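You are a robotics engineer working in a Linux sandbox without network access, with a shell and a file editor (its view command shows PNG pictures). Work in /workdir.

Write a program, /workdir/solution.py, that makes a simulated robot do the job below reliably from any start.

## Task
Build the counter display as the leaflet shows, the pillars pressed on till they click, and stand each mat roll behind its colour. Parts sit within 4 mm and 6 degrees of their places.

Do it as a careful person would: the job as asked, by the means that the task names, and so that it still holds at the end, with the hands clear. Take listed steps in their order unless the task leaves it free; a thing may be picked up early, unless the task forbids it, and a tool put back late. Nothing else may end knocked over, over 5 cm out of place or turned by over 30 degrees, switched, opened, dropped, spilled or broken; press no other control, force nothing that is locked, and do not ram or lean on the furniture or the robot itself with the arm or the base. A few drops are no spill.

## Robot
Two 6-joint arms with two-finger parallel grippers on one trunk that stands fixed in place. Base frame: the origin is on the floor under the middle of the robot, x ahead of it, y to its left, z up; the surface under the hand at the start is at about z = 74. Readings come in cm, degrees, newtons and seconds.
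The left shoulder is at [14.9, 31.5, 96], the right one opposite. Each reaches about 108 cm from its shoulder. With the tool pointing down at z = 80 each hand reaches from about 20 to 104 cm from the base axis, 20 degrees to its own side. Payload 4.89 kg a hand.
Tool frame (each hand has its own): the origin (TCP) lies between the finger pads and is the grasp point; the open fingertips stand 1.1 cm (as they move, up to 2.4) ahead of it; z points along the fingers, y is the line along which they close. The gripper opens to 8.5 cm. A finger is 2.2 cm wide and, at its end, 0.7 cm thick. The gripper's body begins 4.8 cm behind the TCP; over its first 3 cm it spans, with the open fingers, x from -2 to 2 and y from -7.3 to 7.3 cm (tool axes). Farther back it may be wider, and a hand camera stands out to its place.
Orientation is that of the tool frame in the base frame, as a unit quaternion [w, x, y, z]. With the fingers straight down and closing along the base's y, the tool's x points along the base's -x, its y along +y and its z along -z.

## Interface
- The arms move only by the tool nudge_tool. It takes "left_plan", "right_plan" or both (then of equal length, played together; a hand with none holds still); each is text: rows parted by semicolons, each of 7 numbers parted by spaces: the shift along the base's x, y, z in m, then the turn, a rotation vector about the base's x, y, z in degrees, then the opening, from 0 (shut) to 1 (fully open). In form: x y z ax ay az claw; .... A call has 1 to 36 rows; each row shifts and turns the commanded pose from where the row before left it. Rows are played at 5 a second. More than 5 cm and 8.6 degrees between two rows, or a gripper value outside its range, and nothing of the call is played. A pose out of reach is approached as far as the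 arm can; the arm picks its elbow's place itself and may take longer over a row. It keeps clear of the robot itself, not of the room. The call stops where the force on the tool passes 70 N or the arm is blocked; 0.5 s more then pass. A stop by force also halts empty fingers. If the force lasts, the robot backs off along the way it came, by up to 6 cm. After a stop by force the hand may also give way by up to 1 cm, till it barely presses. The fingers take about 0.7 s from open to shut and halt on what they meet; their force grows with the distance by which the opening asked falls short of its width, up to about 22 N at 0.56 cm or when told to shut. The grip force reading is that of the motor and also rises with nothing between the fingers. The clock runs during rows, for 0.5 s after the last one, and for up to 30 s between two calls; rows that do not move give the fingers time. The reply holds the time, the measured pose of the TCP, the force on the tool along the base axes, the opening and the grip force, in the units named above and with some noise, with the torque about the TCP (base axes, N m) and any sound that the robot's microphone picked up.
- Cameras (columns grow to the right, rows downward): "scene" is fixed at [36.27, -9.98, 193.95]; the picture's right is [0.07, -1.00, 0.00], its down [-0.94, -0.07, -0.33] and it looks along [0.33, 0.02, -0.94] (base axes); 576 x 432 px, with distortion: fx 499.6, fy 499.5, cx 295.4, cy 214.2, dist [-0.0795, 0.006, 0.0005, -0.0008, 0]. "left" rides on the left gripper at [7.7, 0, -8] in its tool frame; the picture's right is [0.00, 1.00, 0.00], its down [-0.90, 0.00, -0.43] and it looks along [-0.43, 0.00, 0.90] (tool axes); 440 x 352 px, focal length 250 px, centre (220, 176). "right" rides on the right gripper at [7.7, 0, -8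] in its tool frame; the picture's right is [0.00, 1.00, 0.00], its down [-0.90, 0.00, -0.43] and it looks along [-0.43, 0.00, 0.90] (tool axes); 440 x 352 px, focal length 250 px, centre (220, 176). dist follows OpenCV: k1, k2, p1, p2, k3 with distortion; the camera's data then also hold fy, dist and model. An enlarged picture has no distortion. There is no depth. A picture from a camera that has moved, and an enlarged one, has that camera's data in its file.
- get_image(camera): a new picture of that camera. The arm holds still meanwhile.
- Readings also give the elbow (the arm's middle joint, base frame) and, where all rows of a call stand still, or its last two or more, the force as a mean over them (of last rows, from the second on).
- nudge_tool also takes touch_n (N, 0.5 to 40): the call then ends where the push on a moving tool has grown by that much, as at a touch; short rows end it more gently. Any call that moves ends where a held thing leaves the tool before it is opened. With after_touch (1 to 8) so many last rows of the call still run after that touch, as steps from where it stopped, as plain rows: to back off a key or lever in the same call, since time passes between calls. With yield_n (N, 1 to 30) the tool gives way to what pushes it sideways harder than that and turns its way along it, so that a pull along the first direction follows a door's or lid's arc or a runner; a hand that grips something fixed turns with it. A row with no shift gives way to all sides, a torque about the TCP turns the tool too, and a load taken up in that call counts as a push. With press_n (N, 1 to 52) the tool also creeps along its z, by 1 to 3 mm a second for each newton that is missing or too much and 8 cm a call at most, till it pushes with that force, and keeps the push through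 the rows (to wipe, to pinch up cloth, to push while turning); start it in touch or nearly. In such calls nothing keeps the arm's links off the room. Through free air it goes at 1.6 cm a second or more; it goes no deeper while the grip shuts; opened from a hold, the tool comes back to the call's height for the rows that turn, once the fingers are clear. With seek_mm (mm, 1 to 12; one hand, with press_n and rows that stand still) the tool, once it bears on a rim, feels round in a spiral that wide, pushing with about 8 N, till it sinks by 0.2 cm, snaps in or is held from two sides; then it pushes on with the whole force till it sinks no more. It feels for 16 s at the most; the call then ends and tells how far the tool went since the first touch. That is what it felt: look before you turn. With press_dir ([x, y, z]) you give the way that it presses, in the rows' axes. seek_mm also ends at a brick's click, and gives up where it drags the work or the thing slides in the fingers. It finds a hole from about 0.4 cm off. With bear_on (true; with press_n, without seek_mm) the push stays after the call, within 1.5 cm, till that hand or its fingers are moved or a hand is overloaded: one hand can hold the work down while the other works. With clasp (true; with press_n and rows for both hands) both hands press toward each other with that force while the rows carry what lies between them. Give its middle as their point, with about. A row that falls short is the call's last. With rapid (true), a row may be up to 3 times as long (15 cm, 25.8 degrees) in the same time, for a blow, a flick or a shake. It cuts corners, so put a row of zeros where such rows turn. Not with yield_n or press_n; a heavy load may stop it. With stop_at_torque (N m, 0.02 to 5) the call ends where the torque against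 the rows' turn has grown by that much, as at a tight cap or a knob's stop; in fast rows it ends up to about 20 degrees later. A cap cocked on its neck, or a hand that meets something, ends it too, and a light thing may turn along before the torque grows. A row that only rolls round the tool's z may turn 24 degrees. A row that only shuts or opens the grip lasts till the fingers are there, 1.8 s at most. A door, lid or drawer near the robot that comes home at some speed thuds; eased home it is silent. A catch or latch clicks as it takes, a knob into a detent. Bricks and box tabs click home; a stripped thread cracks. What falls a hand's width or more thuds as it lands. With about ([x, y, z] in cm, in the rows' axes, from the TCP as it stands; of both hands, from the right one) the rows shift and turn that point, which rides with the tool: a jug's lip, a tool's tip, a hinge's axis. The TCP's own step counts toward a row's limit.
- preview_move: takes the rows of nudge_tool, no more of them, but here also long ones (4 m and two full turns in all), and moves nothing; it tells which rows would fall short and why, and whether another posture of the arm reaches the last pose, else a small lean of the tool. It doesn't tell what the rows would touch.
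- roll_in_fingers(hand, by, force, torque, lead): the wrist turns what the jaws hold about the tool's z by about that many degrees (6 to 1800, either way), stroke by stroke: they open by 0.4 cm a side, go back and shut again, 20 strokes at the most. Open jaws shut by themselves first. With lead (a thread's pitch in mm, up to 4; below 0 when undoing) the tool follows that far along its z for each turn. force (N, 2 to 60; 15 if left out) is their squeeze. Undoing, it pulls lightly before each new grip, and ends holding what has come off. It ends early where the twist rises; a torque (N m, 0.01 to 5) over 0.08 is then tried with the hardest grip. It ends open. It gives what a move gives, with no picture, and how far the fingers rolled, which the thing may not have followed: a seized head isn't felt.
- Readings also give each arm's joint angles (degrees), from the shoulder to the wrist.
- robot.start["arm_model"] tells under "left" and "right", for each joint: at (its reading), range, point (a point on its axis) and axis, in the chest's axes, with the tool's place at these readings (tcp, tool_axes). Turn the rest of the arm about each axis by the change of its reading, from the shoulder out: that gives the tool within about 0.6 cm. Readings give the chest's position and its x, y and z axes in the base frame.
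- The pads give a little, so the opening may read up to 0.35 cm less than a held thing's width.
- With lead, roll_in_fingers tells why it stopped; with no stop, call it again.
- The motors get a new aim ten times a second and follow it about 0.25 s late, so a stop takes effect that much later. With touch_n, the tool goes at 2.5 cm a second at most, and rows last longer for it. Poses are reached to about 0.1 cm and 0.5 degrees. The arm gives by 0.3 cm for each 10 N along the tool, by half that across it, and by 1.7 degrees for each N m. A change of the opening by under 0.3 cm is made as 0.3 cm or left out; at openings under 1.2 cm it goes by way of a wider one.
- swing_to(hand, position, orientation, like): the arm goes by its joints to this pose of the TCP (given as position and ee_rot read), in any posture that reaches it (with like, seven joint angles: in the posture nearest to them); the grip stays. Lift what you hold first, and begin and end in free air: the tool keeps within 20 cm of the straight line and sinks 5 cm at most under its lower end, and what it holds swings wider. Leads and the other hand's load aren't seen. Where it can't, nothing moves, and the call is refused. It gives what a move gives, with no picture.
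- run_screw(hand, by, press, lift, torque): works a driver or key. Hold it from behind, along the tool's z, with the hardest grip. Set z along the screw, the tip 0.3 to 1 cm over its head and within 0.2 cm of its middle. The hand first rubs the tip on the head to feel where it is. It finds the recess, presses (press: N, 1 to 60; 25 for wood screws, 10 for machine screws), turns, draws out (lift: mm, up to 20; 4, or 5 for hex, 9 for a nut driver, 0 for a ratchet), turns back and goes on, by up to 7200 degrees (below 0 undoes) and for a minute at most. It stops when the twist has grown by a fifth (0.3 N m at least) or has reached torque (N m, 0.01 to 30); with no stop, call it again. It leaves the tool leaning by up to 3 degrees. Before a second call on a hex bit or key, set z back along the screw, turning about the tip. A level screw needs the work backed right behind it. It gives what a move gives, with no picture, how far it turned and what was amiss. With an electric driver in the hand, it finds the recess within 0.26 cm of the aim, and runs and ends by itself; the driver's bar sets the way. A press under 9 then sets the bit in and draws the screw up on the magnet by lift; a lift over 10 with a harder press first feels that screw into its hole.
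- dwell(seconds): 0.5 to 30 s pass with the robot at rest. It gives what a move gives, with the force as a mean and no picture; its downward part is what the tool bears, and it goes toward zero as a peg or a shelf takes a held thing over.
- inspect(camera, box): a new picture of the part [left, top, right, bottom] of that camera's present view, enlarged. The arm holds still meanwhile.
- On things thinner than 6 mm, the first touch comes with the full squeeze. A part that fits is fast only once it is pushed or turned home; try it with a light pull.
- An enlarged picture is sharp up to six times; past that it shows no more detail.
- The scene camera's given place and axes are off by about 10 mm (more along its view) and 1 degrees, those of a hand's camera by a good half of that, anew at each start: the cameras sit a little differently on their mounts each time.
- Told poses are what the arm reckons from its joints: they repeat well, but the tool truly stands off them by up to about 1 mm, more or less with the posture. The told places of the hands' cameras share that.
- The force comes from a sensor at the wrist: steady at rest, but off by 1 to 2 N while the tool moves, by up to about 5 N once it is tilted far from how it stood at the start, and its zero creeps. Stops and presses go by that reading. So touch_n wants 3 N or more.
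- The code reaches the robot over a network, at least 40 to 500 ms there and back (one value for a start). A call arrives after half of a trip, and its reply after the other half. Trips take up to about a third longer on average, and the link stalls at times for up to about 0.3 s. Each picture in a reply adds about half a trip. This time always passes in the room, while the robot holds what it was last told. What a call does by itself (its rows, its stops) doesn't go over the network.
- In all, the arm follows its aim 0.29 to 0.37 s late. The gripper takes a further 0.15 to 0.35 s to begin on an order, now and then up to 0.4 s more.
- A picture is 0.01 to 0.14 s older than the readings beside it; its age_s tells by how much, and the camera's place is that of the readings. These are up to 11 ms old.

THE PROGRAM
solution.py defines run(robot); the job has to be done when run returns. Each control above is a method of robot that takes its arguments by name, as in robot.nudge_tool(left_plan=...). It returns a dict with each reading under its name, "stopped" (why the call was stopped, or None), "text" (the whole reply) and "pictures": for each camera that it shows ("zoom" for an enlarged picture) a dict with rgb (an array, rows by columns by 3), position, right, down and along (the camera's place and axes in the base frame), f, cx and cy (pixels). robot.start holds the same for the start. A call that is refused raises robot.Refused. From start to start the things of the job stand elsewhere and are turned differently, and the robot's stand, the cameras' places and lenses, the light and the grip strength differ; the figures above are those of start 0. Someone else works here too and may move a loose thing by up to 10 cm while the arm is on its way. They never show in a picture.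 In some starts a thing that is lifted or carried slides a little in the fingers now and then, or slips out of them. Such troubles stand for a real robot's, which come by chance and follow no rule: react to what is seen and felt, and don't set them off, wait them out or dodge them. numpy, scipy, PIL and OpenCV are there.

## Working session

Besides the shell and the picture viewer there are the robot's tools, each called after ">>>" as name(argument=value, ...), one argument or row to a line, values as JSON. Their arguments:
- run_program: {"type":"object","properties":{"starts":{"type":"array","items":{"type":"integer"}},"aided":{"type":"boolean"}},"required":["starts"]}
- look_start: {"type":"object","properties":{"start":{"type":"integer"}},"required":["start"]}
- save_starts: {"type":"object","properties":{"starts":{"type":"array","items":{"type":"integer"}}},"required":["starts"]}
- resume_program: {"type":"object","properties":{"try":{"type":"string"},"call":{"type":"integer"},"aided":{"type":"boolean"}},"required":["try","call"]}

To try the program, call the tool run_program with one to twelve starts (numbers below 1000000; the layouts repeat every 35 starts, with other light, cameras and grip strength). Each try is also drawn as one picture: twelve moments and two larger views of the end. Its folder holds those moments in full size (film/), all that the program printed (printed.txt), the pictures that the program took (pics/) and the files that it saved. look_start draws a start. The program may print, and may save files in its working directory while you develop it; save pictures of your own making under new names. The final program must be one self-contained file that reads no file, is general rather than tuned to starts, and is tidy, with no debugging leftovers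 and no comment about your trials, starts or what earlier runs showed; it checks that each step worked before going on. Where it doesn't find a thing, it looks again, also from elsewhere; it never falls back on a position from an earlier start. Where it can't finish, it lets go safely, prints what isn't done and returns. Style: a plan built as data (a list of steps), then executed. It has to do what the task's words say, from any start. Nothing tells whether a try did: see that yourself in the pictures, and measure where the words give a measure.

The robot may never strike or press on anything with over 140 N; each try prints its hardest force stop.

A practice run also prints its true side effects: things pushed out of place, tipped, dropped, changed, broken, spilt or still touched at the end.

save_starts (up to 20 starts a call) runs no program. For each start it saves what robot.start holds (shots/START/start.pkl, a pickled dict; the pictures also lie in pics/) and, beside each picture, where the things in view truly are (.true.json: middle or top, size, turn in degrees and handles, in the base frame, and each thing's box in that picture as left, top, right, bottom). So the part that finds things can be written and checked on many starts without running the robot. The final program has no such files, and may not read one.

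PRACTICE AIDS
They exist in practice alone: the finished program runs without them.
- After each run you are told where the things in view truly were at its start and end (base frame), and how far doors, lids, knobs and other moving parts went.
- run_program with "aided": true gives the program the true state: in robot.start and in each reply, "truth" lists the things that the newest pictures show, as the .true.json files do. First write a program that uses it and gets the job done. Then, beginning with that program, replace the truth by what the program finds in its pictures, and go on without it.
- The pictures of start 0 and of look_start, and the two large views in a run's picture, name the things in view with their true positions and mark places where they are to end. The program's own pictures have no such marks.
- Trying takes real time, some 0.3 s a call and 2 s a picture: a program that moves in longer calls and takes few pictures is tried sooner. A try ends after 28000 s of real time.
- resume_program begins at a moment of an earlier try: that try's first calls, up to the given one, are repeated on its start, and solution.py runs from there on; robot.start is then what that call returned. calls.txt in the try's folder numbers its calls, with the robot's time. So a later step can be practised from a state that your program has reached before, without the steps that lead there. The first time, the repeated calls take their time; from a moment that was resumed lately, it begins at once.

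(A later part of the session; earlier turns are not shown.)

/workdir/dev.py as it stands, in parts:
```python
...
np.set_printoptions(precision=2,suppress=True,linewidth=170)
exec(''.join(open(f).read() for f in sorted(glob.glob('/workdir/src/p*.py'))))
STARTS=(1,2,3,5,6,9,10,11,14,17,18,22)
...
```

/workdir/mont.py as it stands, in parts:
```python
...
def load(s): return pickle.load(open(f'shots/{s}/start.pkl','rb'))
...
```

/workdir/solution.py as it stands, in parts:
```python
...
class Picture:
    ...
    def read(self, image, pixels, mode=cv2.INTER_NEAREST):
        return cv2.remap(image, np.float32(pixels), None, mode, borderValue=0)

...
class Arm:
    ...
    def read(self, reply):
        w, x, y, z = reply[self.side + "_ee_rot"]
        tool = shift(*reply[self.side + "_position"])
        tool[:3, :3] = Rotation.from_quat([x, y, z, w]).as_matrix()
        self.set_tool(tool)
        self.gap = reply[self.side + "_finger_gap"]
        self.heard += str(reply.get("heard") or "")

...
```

>>> run_program(
  starts=[217,218,219,220,221,222,223,224,225,226,227,228],
  aided=true,
)

```text
start 217: the program ran to its end; ended at 601 s after 263 calls; force stops 0; side effects: none; picture: runs/064_start217/film.png
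truly, at the start (base frame, cm): display base middle [84.8, -2.2, 75.5], turned -9.0 degrees; mat roll middle [76.2, 25.1, 82.1], turned 55.0 degrees; mat roll middle [69.9, 19.9, 82.1], turned 105.0 degrees; header card middle [91.3, 23.5, 83.1], turned -123.0 degrees; mat roll middle [71.0, 31.4, 82.1], turned -95.0 degrees; mat roll middle [75.7, 19.4, 82.1], turned 155.0 degrees; hole deck middle [87.3, -34.3, 75.3], turned -81.0 degrees; mat roll middle [76.7, 30.9, 82.1], turned -45.0 degrees; mat roll middle [70.4, 25.6, 82.1], turned 5.0 degrees; pillar middle [71.9, -14.8, 77.5], turned -72.0 degrees; pillar middle [71.2, -24.9, 75.0], turned 103.0 degrees; pillar middle [66.7, -29.6, 77.5], turned -90.0 degrees; pillar middle [72.4, -32.6, 77.5], turned -102.0 degrees; roll holder middle [73.3, 25.4, 75.6], turned -95.0 degrees
truly, at the end (base frame, cm): display base middle [84.7, -2.2, 75.5], turned -9.0 degrees; mat roll middle [78.2, -5.3, 82.7], turned 31.0 degrees; mat roll middle [79.2, 0.4, 82.7], turned 65.0 degrees; header card middle [85.5, 3.4, 90.1], turned 171.0 degrees; mat roll middle [84.0, -6.3, 82.7], turned -120.0 degrees; mat roll middle [85.0, -0.6, 82.7], turned -35.0 degrees; hole deck middle [84.7, -2.2, 83.3], turned -9.0 degrees; mat roll middle [90.6, -1.5, 82.7], turned 50.0 degrees; mat roll middle [89.6, -7.3, 82.7], turned -20.0 degrees; pillar middle [75.3, 5.1, 79.6], turned -67.0 degrees; pillar middle [73.5, -6.2, 79.6], turned -159.0 degrees; pillar middle [95.9, 1.8, 79.6], turned -69.0 degrees; pillar middle [94.1, -9.4, 79.6], turned -96.0 degrees
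The display is built.

start 218: the program ran to its end; ended at 696 s after 261 calls; force stops 0; side effects: none; picture: runs/064_start218/film.png
truly, at the start (base frame, cm): display base middle [74.4, -6.4, 75.5], turned -2.0 degrees; mat roll middle [75.4, 20.4, 82.1], turned 32.0 degrees; mat roll middle [67.6, 18.0, 82.1], turned 82.0 degrees; header card middle [94.5, 25.2, 83.1], turned -126.0 degrees; mat roll middle [73.0, 28.2, 82.1], turned -118.0 degrees; mat roll middle [72.7, 15.3, 82.1], turned 132.0 degrees; hole deck middle [83.0, -35.9, 75.3], turned 159.0 degrees; mat roll middle [78.1, 25.5, 82.1], turned -68.0 degrees; mat roll middle [70.3, 23.1, 82.1], turned -18.0 degrees; pillar middle [77.8, -17.5, 77.5], turned -110.0 degrees; pillar middle [62.2, -24.7, 77.5], turned -94.0 degrees; pillar middle [61.6, -35.5, 77.5], turned -106.0 degrees; pillar middle [61.2, -31.1, 77.5], turned -100.0 degrees
truly, at the end (base frame, cm): display base middle [74.4, -6.4, 75.5], turned -2.0 degrees; mat roll middle [68.2, -10.3, 82.7], turned 14.0 degrees; mat roll middle [68.6, -4.4, 82.7], turned 49.0 degrees; header card middle [74.6, -0.7, 90.1], turned 177.0 degrees; mat roll middle [74.1, -10.5, 82.7], turned -150.0 degrees; mat roll middle [74.4, -4.8, 82.7], turned -21.0 degrees; hole deck middle [74.3, -6.4, 83.3], turned -3.0 degrees; mat roll middle [80.2, -5.1, 82.7], turned 139.0 degrees; mat roll middle [79.8, -10.8, 82.7], turned -36.0 degrees; pillar middle [85.0, -1.2, 79.6], turned -98.0 degrees; pillar middle [84.5, -12.6, 79.6], turned -80.0 degrees; pillar middle [63.7, -11.7, 79.6], turned -94.0 degrees; pillar middle [64.2, -0.3, 79.6], turned -73.0 degrees
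The display is built.

start 219: the program ran to its end; ended at 659 s after 277 calls; force stops 0; side effects: none; picture: runs/064_start219/film.png
truly, at the start (base frame, cm): display base middle [91.1, 15.3, 75.5], turned -2.0 degrees; mat roll middle [89.9, 42.2, 82.1], turned 71.0 degrees; mat roll middle [85.3, 35.4, 82.1], turned 121.0 degrees; header card middle [103.1, 37.5, 83.1], turned -91.0 degrees; mat roll middle [83.1, 46.8, 82.1], turned -79.0 degrees; mat roll middle [91.0, 36.5, 82.1], turned 171.0 degrees; hole deck middle [93.8, -13.7, 75.3], turned 112.0 degrees; mat roll middle [88.8, 47.9, 82.1], turned -29.0 degrees; mat roll middle [84.2, 41.1, 82.1], turned 21.0 degrees; pillar middle [76.8, -0.3, 75.0], turned -152.0 degrees; pillar middle [77.7, -10.6, 77.5], turned -127.0 degrees; pillar middle [77.2, -14.8, 77.5], turned -77.0 degrees; pillar middle [78.6, -25.3, 77.5], turned -66.0 degrees
truly, at the end (base frame, cm): display base middle [91.1, 15.3, 75.5], turned -2.0 degrees; mat roll middle [85.2, 17.3, 82.7], turned 9.0 degrees; mat roll middle [85.0, 11.4, 82.7], turned 104.0 degrees; header card middle [91.3, 21.1, 90.1], turned -2.0 degrees; mat roll middle [91.0, 11.2, 82.7], turned -111.0 degrees; mat roll middle [91.1, 16.9, 82.7], turned 79.0 degrees; hole deck middle [91.0, 15.4, 83.3], turned -2.0 degrees; mat roll middle [96.8, 11.0, 82.7], turned -16.0 degrees; mat roll middle [96.9, 16.8, 82.7], turned -72.0 degrees; pillar middle [80.5, 10.0, 79.6], turned 162.0 degrees; pillar middle [101.3, 9.3, 79.6], turned -68.0 degrees; pillar middle [80.8, 21.4, 79.6], turned -48.0 degrees; pillar middle [101.6, 20.7, 79.6], turned -38.0 degrees
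The display is built.

start 220: the program ran to its end; ended at 623 s after 273 calls; force stops 0; side effects: none; picture: runs/064_start220/film.png
truly, at the start (base frame, cm): display base middle [85.3, -6.1, 75.5], turned 5.0 degrees; mat roll middle [77.6, 28.5, 82.1], turned 74.0 degrees; mat roll middle [73.4, 21.5, 82.1], turned 124.0 degrees; header card middle [92.9, 32.9, 83.1], turned -119.0 degrees; mat roll middle [70.5, 32.8, 82.1], turned -76.0 degrees; mat roll middle [79.0, 22.9, 82.1], turned 174.0 degrees; hole deck middle [84.9, -34.7, 75.3], turned 62.0 degrees; mat roll middle [76.2, 34.2, 82.1], turned -26.0 degrees; mat roll middle [71.9, 27.1, 82.1], turned 24.0 degrees; pillar middle [66.7, -14.5, 75.0], turned -165.0 degrees; pillar middle [61.3, -19.5, 77.5], turned -73.0 degrees; pillar middle [67.9, -26.1, 75.0], turned 134.0 degrees; pillar middle [61.6, -28.4, 77.5], turned -84.0 degrees; roll holder middle [74.8, 27.8, 75.6], turned -76.0 degrees; card holder middle [92.9, 32.9, 75.7], turned -119.0 degrees
truly, at the end (base frame, cm): display base middle [85.2, -6.1, 75.5], turned 5.0 degrees; mat roll middle [79.7, -10.8, 82.7], turned 49.0 degrees; mat roll middle [79.2, -5.0, 82.7], turned 83.0 degrees; header card middle [84.8, -0.6, 90.1], turned -175.0 degrees; mat roll middle [85.4, -10.4, 82.7], turned -102.0 degrees; mat roll middle [85.0, -4.6, 82.7], turned -107.0 degrees; hole deck middle [85.2, -6.2, 83.3], turned 5.0 degrees; mat roll middle [90.8, -4.1, 82.7], turned 53.0 degrees; mat roll middle [91.2, -9.9, 82.7], turned -32.0 degrees; pillar middle [75.3, -12.7, 79.6], turned 156.0 degrees; pillar middle [96.0, -11.0, 79.6], turned -84.0 degrees; pillar middle [74.4, -1.3, 79.6], turned -159.0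 degrees; pillar middle [95.1, 0.4, 79.6], turned -65.0 degrees
The display is built.

start 221: the program ran to its end; ended at 663 s after 265 calls; force stops 0; side effects: none; picture: runs/064_start221/film.png
truly, at the start (base frame, cm): display base middle [86.7, -0.5, 75.5], turned 1.0 degrees; mat roll middle [82.2, 23.8, 82.1], turned 61.0 degrees; mat roll middle [76.6, 17.8, 82.1], turned 111.0 degrees; header card middle [102.0, 29.6, 83.1], turned -103.0 degrees; mat roll middle [76.3, 29.4, 82.1], turned -89.0 degrees; mat roll middle [82.4, 18.0, 82.1], turned 161.0 degrees; hole deck middle [94.9, -28.9, 75.3], turned 108.0 degrees; mat roll middle [82.1, 29.6, 82.1], turned -39.0 degrees; mat roll middle [76.4, 23.6, 82.1], turned 11.0 degrees; pillar middle [78.4, -15.6, 75.0], turned -178.0 degrees; pillar middle [78.5, -20.9, 77.5], turned -81.0 degrees; pillar middle [75.3, -29.5, 77.5], turned -82.0 degrees; pillar middle [76.7, -35.0, 75.0], turned -158.0 degrees; roll holder middle [79.3, 23.7, 75.6], turned -89.0 degrees
truly, at the end (base frame, cm): display base middle [86.7, -0.5, 75.5], turned 1.0 degrees; mat roll middle [80.7, 1.1, 82.7], turned 19.0 degrees; mat roll middle [80.8, -4.6, 82.7], turned 98.0 degrees; header card middle [86.6, 5.2, 90.1], turned -179.0 degrees; mat roll middle [86.6, -4.7, 82.7], turned -118.0 degrees; mat roll middle [86.5, 1.2, 82.7], turned 71.0 degrees; hole deck middle [86.6, -0.5, 83.3], turned 1.0 degrees; mat roll middle [92.5, 1.3, 82.7], turned 52.0 degrees; mat roll middle [92.5, -4.6, 82.7], turned -33.0 degrees; pillar middle [76.2, 5.1, 79.6], turned 164.0 degrees; pillar middle [97.0, 5.3, 79.6], turned -65.0 degrees; pillar middle [97.1, -6.1, 79.6], turned -66.0 degrees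; pillar middle [76.3, -6.3, 79.6], turned -164.0 degrees
The display is built.

start 222: the program ran to its end; ended at 576 s after 256 calls; force stops 0; side effects: none; picture: runs/064_start222/film.png
truly, at the start (base frame, cm): display base middle [86.7, 2.4, 75.5], turned -7.0 degrees; mat roll middle [79.8, 30.5, 82.1], turned 79.0 degrees; mat roll middle [76.2, 23.1, 82.1], turned 129.0 degrees; header card middle [97.8, 26.2, 83.1], turned -79.0 degrees; mat roll middle [72.5, 34.1, 82.1], turned -71.0 degrees; mat roll middle [81.7, 25.0, 82.1], turned 179.0 degrees; hole deck middle [93.1, -22.7, 75.3], turned 3.0 degrees; mat roll middle [78.0, 36.0, 82.1], turned -21.0 degrees; mat roll middle [74.3, 28.6, 82.1], turned 29.0 degrees; pillar middle [67.6, -10.9, 77.5], turned -108.0 degrees; pillar middle [74.2, -16.7, 75.0], turned -41.0 degrees; pillar middle [66.0, -25.1, 77.5], turned -90.0 degrees; pillar middle [76.3, -32.8, 77.5], turned -99.0 degrees; roll holder middle [77.1, 29.6, 75.6], turned -71.0 degrees
truly, at the end (base frame, cm): display base middle [86.6, 2.4, 75.5], turned -7.0 degrees; mat roll middle [80.9, 4.6, 82.7], turned 27.0 degrees; mat roll middle [80.2, -1.1, 82.7], turned 106.0 degrees; header card middle [87.2, 8.0, 90.1], turned -7.0 degrees; mat roll middle [85.9, -1.8, 82.7], turned -93.0 degrees; mat roll middle [86.7, 4.0, 82.7], turned 66.0 degrees; hole deck middle [86.5, 2.3, 83.3], turned -7.0 degrees; mat roll middle [91.7, -2.6, 82.7], turned 76.0 degrees; mat roll middle [92.4, 3.3, 82.7], turned 21.0 degrees; pillar middle [97.6, 6.7, 79.6], turned -85.0 degrees; pillar middle [75.6, -2.0, 79.6], turned -158.0 degrees; pillar middle [77.0, 9.3, 79.6], turned -67.0 degrees; pillar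 middle [96.2, -4.6, 79.6], turned -92.0 degrees
The display is built.

start 223: the program ran to its end; ended at 665 s after 270 calls; force stops 0; side effects: none; picture: runs/064_start223/film.png
truly, at the start (base frame, cm): display base middle [85.5, 5.1, 75.5], turned -176.0 degrees; mat roll middle [84.8, 27.3, 82.1], turned 63.0 degrees; mat roll middle [79.3, 21.2, 82.1], turned 113.0 degrees; header card middle [96.4, 32.2, 83.1], turned -82.0 degrees; mat roll middle [78.7, 32.7, 82.1], turned -87.0 degrees; mat roll middle [85.1, 21.5, 82.1], turned 163.0 degrees; hole deck middle [89.8, -26.6, 75.3], turned -117.0 degrees; mat roll middle [84.4, 33.1, 82.1], turned -37.0 degrees; mat roll middle [79.0, 27.0, 82.1], turned 13.0 degrees; pillar middle [73.9, -8.7, 77.5], turned -78.0 degrees; pillar middle [67.6, -16.6, 77.5], turned -103.0 degrees; pillar middle [73.3, -22.1, 75.0], turned -92.0 degrees; pillar middle [66.4, -26.8, 77.5], turned -65.0 degrees
truly, at the end (base frame, cm): display base middle [85.5, 5.1, 75.5], turned -176.0 degrees; mat roll middle [90.8, 9.8, 82.7], turned 142.0 degrees; mat roll middle [91.3, 4.1, 82.7], turned 58.0 degrees; header card middle [85.9, -0.5, 90.1], turned 4.0 degrees; mat roll middle [85.1, 9.5, 82.7], turned -83.0 degrees; mat roll middle [85.6, 3.5, 82.7], turned 152.0 degrees; hole deck middle [85.5, 5.2, 83.3], turned -176.0 degrees; mat roll middle [79.4, 9.0, 82.7], turned -78.0 degrees; mat roll middle [79.7, 3.2, 82.7], turned -12.0 degrees; pillar middle [74.7, 10.0, 79.6], turned -84.0 degrees; pillar middle [75.6, -1.4, 79.6], turned -160.0 degrees; pillar middle [96.3, 0.2, 79.6], turned -46.0 degrees
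The display is built.

start 224: the program ran to its end; ended at 718 s after 279 calls; force stops 0; side effects: none; picture: runs/064_start224/film.png
truly, at the start (base frame, cm): display base middle [88.9, -9.0, 75.5], turned -18.0 degrees; mat roll middle [81.0, 21.5, 82.1], turned 81.0 degrees; mat roll middle [77.6, 14.0, 82.1], turned 131.0 degrees; header card middle [96.9, 13.7, 83.1], turned -84.0 degrees; mat roll middle [73.5, 24.9, 82.1], turned -69.0 degrees; mat roll middle [83.0, 16.1, 82.1], turned -179.0 degrees; hole deck middle [90.8, -38.5, 75.3], turned 60.0 degrees; mat roll middle [79.0, 26.9, 82.1], turned -19.0 degrees; mat roll middle [75.6, 19.5, 82.1], turned 31.0 degrees; pillar middle [69.4, -14.7, 75.0], turned -126.0 degrees; pillar middle [73.0, -32.6, 77.5], turned -122.0 degrees; pillar middle [72.4, -24.4, 77.5], turned -118.0 degrees; pillar middle [68.2, -42.8, 75.0], turned 1.0 degrees
truly, at the end (base frame, cm): display base middle [88.9, -9.0, 75.5], turned -18.0 degrees; mat roll middle [83.9, -5.6, 82.7], turned 18.0 degrees; mat roll middle [81.9, -11.2, 82.7], turned 113.0 degrees; header card middle [90.6, -3.5, 90.1], turned -18.0 degrees; mat roll middle [87.5, -12.9, 82.7], turned -87.0 degrees; mat roll middle [89.2, -7.4, 82.7], turned 148.0 degrees; hole deck middle [88.9, -8.9, 83.3], turned -18.0 degrees; mat roll middle [94.9, -9.0, 82.7], turned 42.0 degrees; mat roll middle [93.0, -14.7, 82.7], turned -32.0 degrees; pillar middle [77.2, -11.2, 79.6], turned 147.0 degrees; pillar middle [100.5, -6.7, 79.6], turned -110.0 degrees; pillar middle [97.0, -17.6, 79.6], turned -105.0 degrees; pillar middle [80.7, -0.4, 79.6], turned -153.0 degrees
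the deck on the pillars: the fingers missed the deck
The display is built.

start 225: the program ran to its end; ended at 710 s after 202 calls; force stops 0; side effects: cd pillar2 on the floor; picture: runs/064_start225/film.png
truly, at the start (base frame, cm): display base middle [82.6, -10.2, 75.5], turned -14.0 degrees; mat roll middle [81.5, 17.3, 82.1], turned 94.0 degrees; mat roll middle [80.0, 9.2, 82.1], turned 144.0 degrees; header card middle [98.2, 23.8, 83.1], turned -102.0 degrees; mat roll middle [73.5, 18.8, 82.1], turned -56.0 degrees; mat roll middle [84.8, 12.5, 82.1], turned -166.0 degrees; hole deck middle [88.9, -43.9, 75.3], turned 7.0 degrees; mat roll middle [78.2, 22.1, 82.1], turned -6.0 degrees; mat roll middle [76.7, 14.0, 82.1], turned 44.0 degrees; pillar middle [77.9, -26.4, 75.0], turned 29.0 degrees; pillar middle [68.0, -24.9, 77.5], turned -100.0 degrees; pillar middle [68.5, -38.0, 77.5], turned -72.0 degrees; pillar middle [84.6, -30.9, 77.5], turned -71.0 degrees
truly, at the end (base frame, cm): display base middle [82.6, -10.2, 75.5], turned -14.0 degrees; mat roll middle [81.5, 17.3, 82.1], turned 94.0 degrees; mat roll middle [80.0, 9.2, 82.1], turned 144.0 degrees; header card middle [98.2, 23.8, 83.1], turned -102.0 degrees; mat roll middle [73.5, 18.8, 82.1], turned -56.0 degrees; mat roll middle [84.8, 12.5, 82.1], turned -166.0 degrees; hole deck middle [88.9, -43.9, 75.3], turned 7.0 degrees; mat roll middle [78.2, 22.1, 82.1], turned -6.0 degrees; mat roll middle [76.7, 14.0, 82.1], turned 44.0 degrees; pillar middle [73.9, -2.2, 79.6], turned -164.0 degrees; pillar middle [91.4, -18.2, 79.6], turned -98.0 degrees; pillar middle [94.1, -7.1, 79.6], turned -55.0 degrees
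pillar 3 on its stud: the pillar has slipped out of the fingers
pillar 4 on its stud: no pillar is to be seen
pillar 4 on its stud: no pillar is to be seen
pillar 4 on its stud: no grip serves for the pillar
pillar 4 on its stud: no grip serves for the pillar
pillar 4 on its stud: no grip serves for the pillar
gave up on pillar 4 on its stud
Not done: pillar 4 on its stud, the deck on the pillars, the front purple roll, the back purple roll, the front pink roll, the back pink roll, the front red roll, the back red roll, the header card in its slot

start 226: the program ran to its end; ended at 641 s after 261 calls; force stops 0; side effects: none; picture: runs/064_start226/film.png
truly, at the start (base frame, cm): display base middle [79.1, 6.1, 75.5], turned -25.0 degrees; mat roll middle [78.3, 33.5, 82.1], turned 44.0 degrees; mat roll middle [71.1, 29.6, 82.1], turned 94.0 degrees; header card middle [98.6, 36.9, 83.1], turned -123.0 degrees; mat roll middle [74.4, 40.7, 82.1], turned -106.0 degrees; mat roll middle [76.6, 27.9, 82.1], turned 144.0 degrees; hole deck middle [78.6, -25.3, 75.3], turned -91.0 degrees; mat roll middle [79.9, 39.1, 82.1], turned -56.0 degrees; mat roll middle [72.7, 35.1, 82.1], turned -6.0 degrees; pillar middle [61.2, -1.8, 77.5], turned -89.0 degrees; pillar middle [66.3, -16.0, 77.5], turned -125.0 degrees; pillar middle [63.2, -22.3, 77.5], turned -76.0 degrees; pillar middle [67.4, -21.6, 77.5], turned -70.0 degrees
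truly, at the end (base frame, cm): display base middle [79.1, 6.0, 75.5], turned -24.0 degrees; mat roll middle [74.4, 9.9, 82.7], turned -26.0 degrees; mat roll middle [71.9, 4.6, 82.7], turned 69.0 degrees; header card middle [81.3, 11.2, 90.1], turned 155.0 degrees; mat roll middle [77.3, 2.2, 82.7], turned -146.0 degrees; mat roll middle [79.7, 7.5, 82.7], turned -46.0 degrees; hole deck middle [79.0, 6.1, 83.3], turned -24.0 degrees; mat roll middle [84.8, 5.2, 82.7], turned 39.0 degrees; mat roll middle [82.5, -0.1, 82.7], turned -61.0 degrees; pillar middle [90.9, 6.9, 79.6], turned -69.0 degrees; pillar middle [86.2, -3.4, 79.6], turned -119.0 degrees; pillar middle [71.9, 15.5, 79.6], turned -40.0 degrees; pillar middle [67.2, 5.1, 79.6], turned -65.0 degrees
The display is built.

start 227: the program ran to its end; ended at 735 s after 278 calls; force stops 0; side effects: none; picture: runs/064_start227/film.png
truly, at the start (base frame, cm): display base middle [82.0, 0.0, 75.5], turned -90.0 degrees; mat roll middle [85.9, 28.3, 82.1], turned 78.0 degrees; mat roll middle [82.1, 21.0, 82.1], turned 128.0 degrees; header card middle [106.9, 27.5, 83.1], turned -84.0 degrees; mat roll middle [78.6, 32.1, 82.1], turned -72.0 degrees; mat roll middle [87.7, 22.8, 82.1], turned 178.0 degrees; hole deck middle [87.9, -30.6, 75.3], turned -106.0 degrees; mat roll middle [84.1, 33.8, 82.1], turned -22.0 degrees; mat roll middle [80.4, 26.5, 82.1], turned 28.0 degrees; pillar middle [69.7, -5.8, 75.0], turned 129.0 degrees; pillar middle [72.1, -16.5, 75.0], turned -152.0 degrees; pillar middle [71.9, -28.2, 75.0], turned -175.0 degrees; pillar middle [69.7, -34.0, 77.5], turned -81.0 degrees
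truly, at the end (base frame, cm): display base middle [81.8, 0.2, 75.5], turned -87.0 degrees; mat roll middle [77.2, 5.8, 82.7], turned 36.0 degrees; mat roll middle [83.0, 6.1, 82.7], turned 86.0 degrees; header card middle [87.5, 0.4, 90.1], turned -87.0 degrees; mat roll middle [83.4, 0.3, 82.7], turned -84.0 degrees; mat roll middle [77.5, -0.1, 82.7], turned -164.0 degrees; hole deck middle [81.8, 0.2, 83.3], turned -87.0 degrees; mat roll middle [83.6, -5.4, 82.7], turned 71.0 degrees; mat roll middle [77.8, -5.7, 82.7], turned 31.0 degrees; pillar middle [75.5, 10.3, 79.6], turned -147.0 degrees; pillar middle [88.1, -9.8, 79.6], turned 154.0 degrees; pillar middle [76.7, -10.5, 79.6], turned 154.0 degrees; pillar middle [86.9, 10.9, 79.6], turned -58.0 degrees
The display is built.

start 228: the program ran to its end; ended at 765 s after 317 calls; force stops 0; side effects: none; picture: runs/064_start228/film.png
truly, at the start (base frame, cm): display base middle [87.5, -4.7, 75.5], turned 84.0 degrees; mat roll middle [83.2, 23.2, 82.1], turned 30.0 degrees; mat roll middle [75.3, 21.1, 82.1], turned 80.0 degrees; header card middle [104.0, 26.7, 83.1], turned -84.0 degrees; mat roll middle [81.1, 31.1, 82.1], turned -120.0 degrees; mat roll middle [80.3, 18.2, 82.1], turned 130.0 degrees; hole deck middle [96.2, -39.1, 75.3], turned -108.0 degrees; mat roll middle [86.1, 28.2, 82.1], turned -70.0 degrees; mat roll middle [78.2, 26.1, 82.1], turned -20.0 degrees; pillar middle [82.8, -20.6, 77.5], turned -105.0 degrees; pillar middle [72.5, -23.8, 77.5], turned -97.0 degrees; pillar middle [78.4, -32.8, 77.5], turned -83.0 degrees; pillar middle [73.2, -39.3, 77.5], turned -116.0 degrees
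truly, at the end (base frame, cm): display base middle [87.5, -4.8, 75.5], turned 84.0 degrees; mat roll middle [85.2, -10.4, 82.7], turned -18.0 degrees; mat roll middle [90.9, -11.1, 82.7], turned 74.0 degrees; header card middle [81.8, -4.2, 90.1], turned -96.0 degrees; mat roll middle [85.8, -4.6, 82.7], turned -171.0 degrees; mat roll middle [91.6, -5.3, 82.7], turned 169.0 degrees; hole deck middle [87.5, -4.8, 83.3], turned 84.0 degrees; mat roll middle [86.5, 1.2, 82.7], turned -121.0 degrees; mat roll middle [92.2, 0.5, 82.7], turned -92.0 degrees; pillar middle [83.0, 6.2, 79.6], turned -82.0 degrees; pillar middle [94.3, 4.9, 79.6], turned -88.0 degrees; pillar middle [80.7, -14.5, 79.6], turned -164.0 degrees
pillar 2 on its stud: the pillar has slipped out of the fingers
The display is built.
```

```bash
cd /workdir; sed -n '/pillar 3/,$p' runs/064_start225/log.txt | cut -c1-230 | head -40; grep -B4 -A6 slipped runs/064_start228/log.txt | cut -c1-230
```

```text
 158.1 #62  STEP pillar 3 on its stud
 162.3 #63    PICK pillar right grip 4 tilt 15 at [68.54 -37.97 74] cost 0.0
 162.3 #64     settle pillar True pic 18 moved [-.01 0 0] sup 0.93 err [.03 .03 .05] tilt 0.0/0
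 166.4 #66     . r 5 None   p [68.28, -37.96, 79.06] F [0.2, 0.0, 0.4] gap 3.76
 174.1 #70      . r None stopped in row 14 (right hand): the held thing left the tool; the commanded pose is now the measured one   p [73.58, -2.23, 85.56] F [0.4, 0.0, 0.1] gap 0.0
 174.1 #70      !! travel Trouble the pillar has slipped out of the fingers
 175.0 #71   . r None None heard thud p [73.58, -2.24, 85.56] F [0.5, -0.3, 0.4] gap 0.0
 175.0 #71  free_hands -> 
 215.8 #85   LOCATE False base* 0.96 pill* 0.89 pill* 0.87 deck 0.99 leaf 0.88 card 0.86 red  0.75 pink 0.76 purp 0.77 red  0.70 pink 0.74 purp 0.71 roll 0.93 pill 0.92
 278.6 #99   LOCATE False base* 0.97 pill* 0.88 pill* 0.88 deck 0.99 leaf 0.86 card 0.87 red  0.76 pink 0.78 purp 0.72 red  0.74 pink 0.77 purp 0.74 roll 0.95 pill 0.94
 278.6 #99  STEP pillar 3 on its stud
 318.6 #102    settle pillar True pic 31 moved [0 0 0] sup 0.93 err [.03 .04 0] tilt 90.0/90
 318.6 #102   examine -> 
 323.4 #103   PICK pillar right grip 12 tilt 65 at [74.83 -28.08 75] cost 0.1
 323.4 #104    settle pillar True pic 32 moved [-.03 .02 0] sup 0.94 err [.01 .06 0] tilt 90.0/90
 327.4 #106    . r 5 None   p [79.33, -25.69, 76.93] F [1.2, -0.4, -1.2] gap 3.8
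 338.0 #111   sight True pic 33 inhand [-.01 .01 -.05] [-.06 .23 .23] sup 0.91 carrier [.04 .05] 0.09 sup 0.93 err [-.01 .08 -.01] tilt 0.5/0 | err [.05 .03 0] yaw 0.4
 342.1 #113   . r 9    p [72.19, -2.7, 81.14] F [0.1, 1.6, 2.0] gap 1.96
 344.0 #114   . r 20  heard snap p [72.18, -2.67, 81.02] F [1.0, 1.8, 1.0] gap 1.96
 344.0 #114  press_home -> True
 348.8 #117 STEP pillar 4 on its stud
 348.8 #117   !! fetch Trouble no pillar is to be seen
 348.8 #117 free_hands -> 
 388.7 #131  LOCATE False base* 0.95 pill* 0.90 pill* 0.86 pill* 0.89 deck 0.99 leaf 0.88 card 0.86 red  0.78 pink 0.75 purp 0.74 red  0.72 pink 0.74 purp 0.69 roll 0.94
 449.0 #145  LOCATE False base* 0.96 pill* 0.87 pill* 0.87 pill* 0.88 deck 0.99 leaf 0.85 card 0.88 red  0.77 pink 0.78 purp 0.71 red  0.75 pink 0.76 purp 0.74 roll 0.95
 449.0 #145 STEP pillar 4 on its stud
 449.0 #145   !! fetch Trouble no pillar is to be seen
 449.0 #145 free_hands -> 
 517.7 #159  LOCATE False base* 0.91 pill* 0.90 pill* 0.86 pill* 0.90 deck 0.99 leaf 0.90 card 0.87 red  0.76 pink 0.74 purp 0.73 red  0.69 pink 0.74 purp 0.69 roll 0.94
 575.8 #173  LOCATE True base* 0.94 pill* 0.88 pill* 0.88 pill* 0.90 deck 0.99 leaf 0.86 card 0.90 red  0.76 pink 0.76 purp 0.66 red  0.73 pink 0.77 purp 0.74 roll 0.96 pill 0.78 [42.36 9.64 -4.02]
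 575.8 #173 STEP pillar 4 on its stud
 575.8 #173    !! move_over Trouble no grip serves for the pillar
 575.8 #173 free_hands -> 
 644.5 #187  LOCATE True base* 0.96 pill* 0.91 pill* 0.85 pill* 0.89 deck 0.99 leaf 0.88 card 0.85 red  0.77 pink 0.73 purp 0.72 red  0.68 pink 0.73 purp 0.71 roll 0.94 pill 0.66 [42.13 9.64 -4.02]
 644.5 #187 STEP pillar 4 on its stud
 644.5 #187    !! move_over Trouble no grip serves for the pillar
 644.5 #187 free_hands -> 
 694.6 #201  LOCATE True base* 0.95 pill* 0.89 pill* 0.88 pill* 0.90 deck 0.98 leaf 0.89 card 0.87 red  0.74 pink 0.75 purp 0.75 red  0.69 pink 0.74 purp 0.69 roll 0.94 pill 0.56 [42.19 9.26 -4.02]
 694.6 #201 STEP pillar 4 on its stud
 694.6 #201    !! move_over Trouble no grip serves for the pillar
 156.0 #52    PICK pillar right grip 4 tilt 15 at [78.45 -32.66 74] cost 0.0
 156.0 #53     settle pillar True pic 17 moved [-.21 -.15 0] sup 0.93 err [-.16 -.01 .05] tilt 0.0/0
 160.3 #55     . r 5 None   p [78.01, -32.77, 79.14] F [-0.2, -1.0, 0.5] gap 3.74
 167.7 #59      . r None stopped in row 9 (right hand): the held thing left the tool; the commanded pose is now the measured one heard thud p [84.31, -14.29, 88.41] F [-0.4, -0.6, 0.1] gap 0.0
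 167.7 #59      !! travel Trouble the pillar has slipped out of the fingers
 168.7 #60  free_hands -> 
 210.1 #74   LOCATE True base* 0.87 pill* 0.89 deck 0.97 leaf 0.93 card 0.86 red  0.78 pink 0.75 purp 0.69 red  0.69 pink 0.78 purp 0.67 roll 0.92 pill 0.85 pill 0.88 pill 0.90
 210.1 #74  STEP pillar 2 on its stud
 235.8 #76    PICK pillar right grip 5 tilt 30 at [82.81 -20.72 74] cost 0.0
 235.8 #77     settle pillar True pic 24 moved [-.12 .08 0] sup 0.93 err [-.11 -.04 .05] tilt 0.0/0
 240.2 #79     . r 5 None   p [82.45, -20.65, 78.91] F [-0.4, -1.4, 1.1] gap 3.82
```

View /workdir/runs/064_start225/film.png

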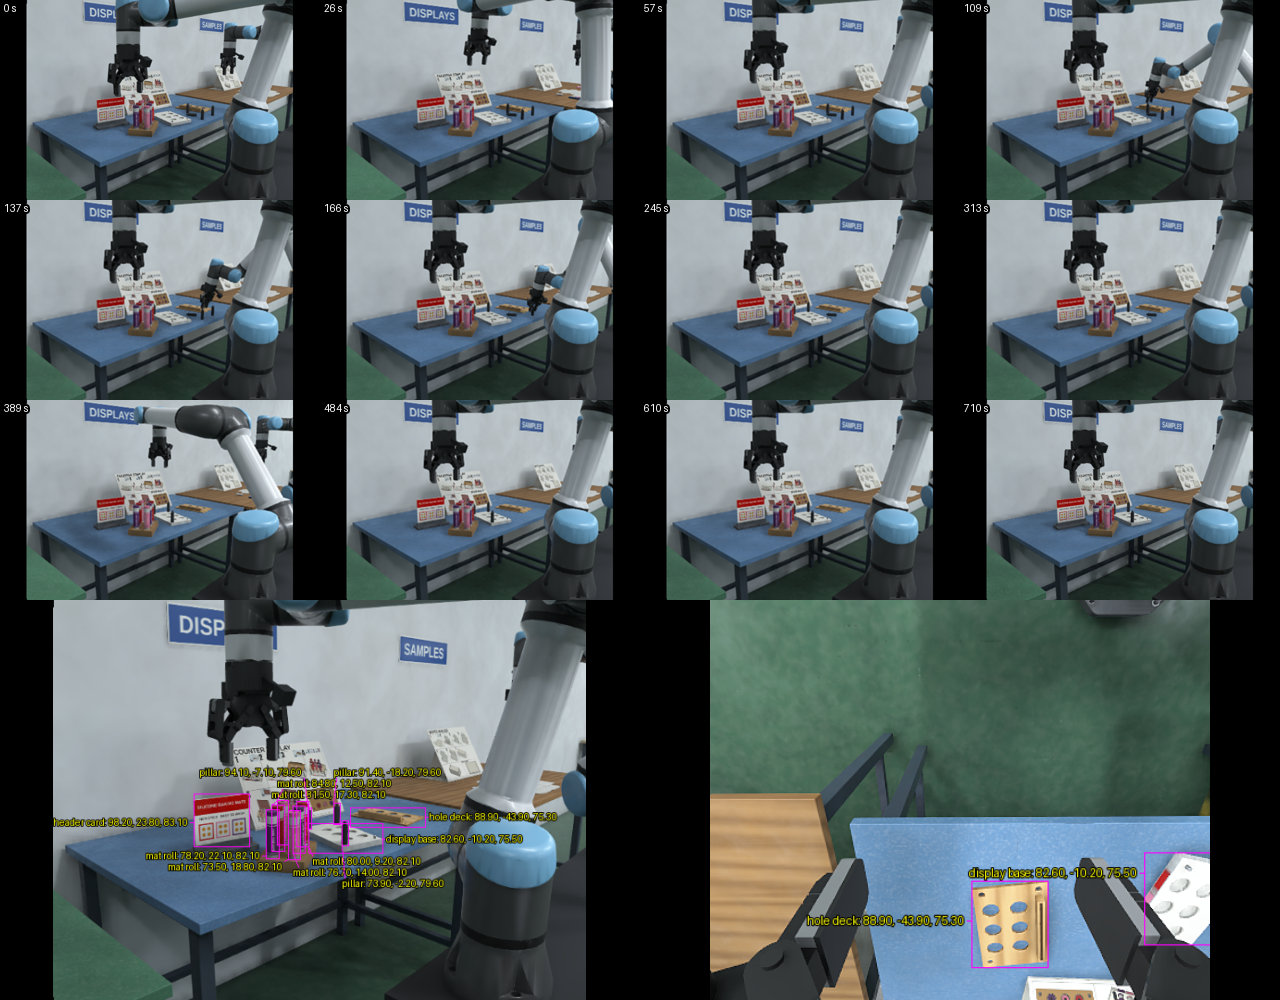

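```bash
cd /workdir; python3 - <<'E'
import pickle,glob,numpy as np
f=sorted(glob.glob('shots/*/start.pkl'))[0]
s=pickle.load(open(f,'rb'))
m=s['arm_model']['right']
for k,v in m.items():
    print(k, v if not isinstance(v,list) or not isinstance(v[0],dict) else '')
    if isinstance(v,list) and isinstance(v[0],dict):
        for j in v: print('  ',j)
for r in ('061_start202','064_start225','057_start183'):
    shots,snaps=pickle.load(open(f'runs/{r}/dev.pkl','rb'))
    seen={(t['name'],tuple(t['centre'])) for sh in shots for t in (sh['truth'] or []) if t['centre'][2]<60}
    print(r,sorted(seen))
E
```

```text
at [-8.81, 18.31, 0.0, 81.11, 99.44, 90.11, -8.83]
range [[-170.0, 170.0], [-95.0, 112.0], [0.0, 0.0], [2.0, 164.0], [-66.0, 273.0], [-170.0, 170.0], [-175.0, 175.0]]
point [[6.0, -42.0, 0.0], [8.11, -28.36, 0.0], [8.11, -28.36, 0.0], [19.31, -43.35, 40.35], [57.52, -49.28, 33.93], [59.46, -36.73, 33.93], [69.35, -38.28, 23.93]]
axis [[0.0, 0.0, 1.0], [0.1532, 0.9882, 0.0], [0.0, 0.0, 0.0], [0.1532, 0.9882, 0.0], [-0.1532, -0.9882, 0.0], [-0.9882, 0.1532, -0.0003], [0.0, -0.0019, -1.0]]
slides [False, False, False, False, False, False, False]
tcp [69.35, -38.3, 9.73]
tool_axes [[-1.0, -0.0004, 0.0], [-0.0004, 1.0, -0.0019], [0.0, -0.0019, -1.0]]
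061_start202 [('pillar', (125.3, 81.8, 1.0))]
064_start225 [('pillar', (-49.9, -207.7, 1.0))]
057_start183 [('mat roll', (-38.5, 52.4, 1.6))]
```

```bash
cd /workdir; cat inject.py; for d in runs/0*/; do if grep -q "_ODDS\|INJECT" $d/solution.py 2>/dev/null; then n=$(grep -c "INJECT.*pillar\|DROP.*pillar" $d/log.txt); r=$(grep -c "INJECT.*roll\|DROP.*roll" $d/log.txt); echo -n "$(basename $d):p$n,r$r,$(grep -c 'is to be seen' $d/log.txt) "; fi; done
```

```text
# ---- development only: lets go of loads on the way, to exercise the recovery
_ODDS = __ODDS__
_tr = Workplace.travel; _SEEN = set(); _R = []
def _travel(self, arm, goal, opening=None):
    if not _R: _R.append(np.random.default_rng(int(arm.robot.start['pictures']['left']['rgb'].astype(int).sum()) + __SEED__))
    key = (len(self.display), arm.load.kind) if arm.load else None
    if key and key not in _SEEN:
        _SEEN.add(key)
        if _R[0].random() < _ODDS.get(arm.load.kind.split()[-1], 0):
            way = route(arm.side, arm.tool, goal, self.gaps(arm)); k = int(_R[0].integers(1, max(len(way) - 1, 2))); load = arm.load
            arm.take_way(way[:k]); log('DROP', load.kind, f'{k}/{len(way)}', load.middle())
            arm.load = None; arm.play(way[k:k + 1], HANDLING[load.kind].width + 1.5); arm.play([arm.tool] * 4); arm.set_opening(0); arm.load = load
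            arm.check_load()
    return _tr(self, arm, goal, opening)
Workplace.travel = _travel
035_start43:p2,r0,5 035_start44:p2,r1,0 035_start45:p0,r1,0 035_start47:p2,r0,4 035_start48:p1,r2,4 035_start49:p2,r0,4 035_start51:p2,r0,5 035_start52:p1,r0,0 036_start43:p3,r0,0 036_start44:p2,r2,0 036_start45:p0,r1,0 036_start47:p2,r0,0 036_start48:p1,r1,0 036_start49:p2,r0,0 036_start51:p2,r0,0 036_start52:p2,r0,0 037_start43:p3,r0,0 037_start49:p2,r3,0 037_start51:p2,r0,0 037_start52:p1,r2,0 037_start53:p1,r1,4 037_start54:p0,r0,0 037_start56:p3,r0,0 037_start57:p1,r1,0 
```

```bash
cd /workdir; cp -r src src_064; cat > mkfinal.sh <<'E'
#!/bin/bash
cd /workdir; python3 - <<'P'
import glob,re
s=''.join(open(f).read() for f in sorted(glob.glob('src/p*.py')))
open('solution.py','w').write(re.sub(r'\n{4,}','\n\n\n',s))
P
python3 -m py_compile solution.py
E
chmod +x mkfinal.sh; ./mkfinal.sh; wc solution.py; awk 'length>110' solution.py; grep -n -i "truth\|open(\|pickle\|debug\|trial\|todo\|start [0-9]\|earlier run" solution.py; python3 - <<'E'
import ast,re,collections
s=open('solution.py').read(); t=ast.parse(s)
words=collections.Counter(re.findall(r'[A-Za-z_]\w*',s))
names=[]
for n in ast.walk(t):
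    if isinstance(n,(ast.FunctionDef,ast.ClassDef)): names.append(n.name)
    if isinstance(n,ast.Name) and isinstance(n.ctx,ast.Store): names.append(n.id)
    if isinstance(n,ast.alias): names.append(n.asname or n.name)
    if isinstance(n,ast.arg): names.append(n.arg)
print('used once:',sorted({n for n in names if words[n]==1}))
for f in ast.walk(t):
    if isinstance(f,ast.FunctionDef):
        st={n.id for n in ast.walk(f) if isinstance(n,ast.Name) and isinstance(n.ctx,ast.Store)}|{a.arg for a in f.args.args}
        ld={n.id for n in ast.walk(f) if isinstance(n,ast.Name) and isinstance(n.ctx,ast.Load)}
        u=st-ld-{'_','self'}
        if u: print(f.name,u)
E
grep -n "#" solution.py | grep -v "# ------" | sed 's/.*#/#/' | head -70
```

```text
 2161 12414 99171 solution.py
314:    """What each pixel shows. A channel that is clipped may in truth be brighter than it reads."""
1989:    def is_open(self, work):
2009:    def is_open(self, work):
2120:            if step.is_open(work):
2140:    return [step for step in plan if step.is_open(work)]
used once: ['run']
# Each thing's origin is the middle of its underside; its front is towards -y.
# a roll gives between the fingers
# where things may stand before a look
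# how far off edges are sought, in turn
# a tag's rim would pass for the base's edge
# The pillars mirror their surroundings and the base's sides are white too: there the shade tells.
# In a glare the wood is nearly white, but still warmer than what is beside it.
# For each kind the ways it may rest: its pose, the sections that give it away, the turns to try.
# not on peg or rail
# which grip the load is held with, and where it was
# it presses more softly than asked: the aim is taken back to where the tool is
# The camera's axes are told more finely than the hand's, but its place is less sure.
# how freely the part sits across the pads
# costs of grips
# Poses of the right hand; the left one's are their mirror images.
# the base and the parts that sit on it
# the outline of the table top, as far as it was seen
# where things of each kind stood before they were dragged
# the grips and the troubles of the present step
# ---- moving
# ---- looking
# after a trouble: from elsewhere
# The other arm may be at work: it needs room to go on downward.
# if it stays low, the camera is blurry
# it has settled on its underside
# Where the fingertips go down. The base clings to the table, so there they hook into a recess.
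# after a trouble: some other way
# more would move the base
# How far a part may be off in the fingers: slid down, turned as well, anyhow, or once measured.
# which of these go across the pads
# Where else a part may have got to in the fingers, how far off that may be, and how doubtful it is.
# by so many degrees the card may lean in its slot
# the hand that holds these cannot see where they go
# its bands tell best how far a roll has slid
# to its own hand it looks alike a hole further on, so both must agree
# later on, touch has to tell
# it is through the deck, which would come along if it were drawn out askew
# A wide part that is caught at one end turns in the fingers, so the height alone is no proof.
# from the side it shows best how the part leans
# A pillar or roll that already stands in its seat is not lifted: it might take more along.
```

```bash
cd /workdir; ls runs/045_start25 runs/045_start25/film; cp solution.py final_v2.py; md5sum solution.py
```

```text
runs/045_start25:
calls.txt
film
film.png
pics
printed.txt
solution.py

runs/045_start25/film:
00_0s.png
01_32s.png
02_60s.png
03_108s.png
04_138s.png
05_177s.png
06_229s.png
07_301s.png
08_378s.png
09_449s.png
10_559s.png
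11_679s.png
07274227021b0ea5b517510db490673e  solution.py
```

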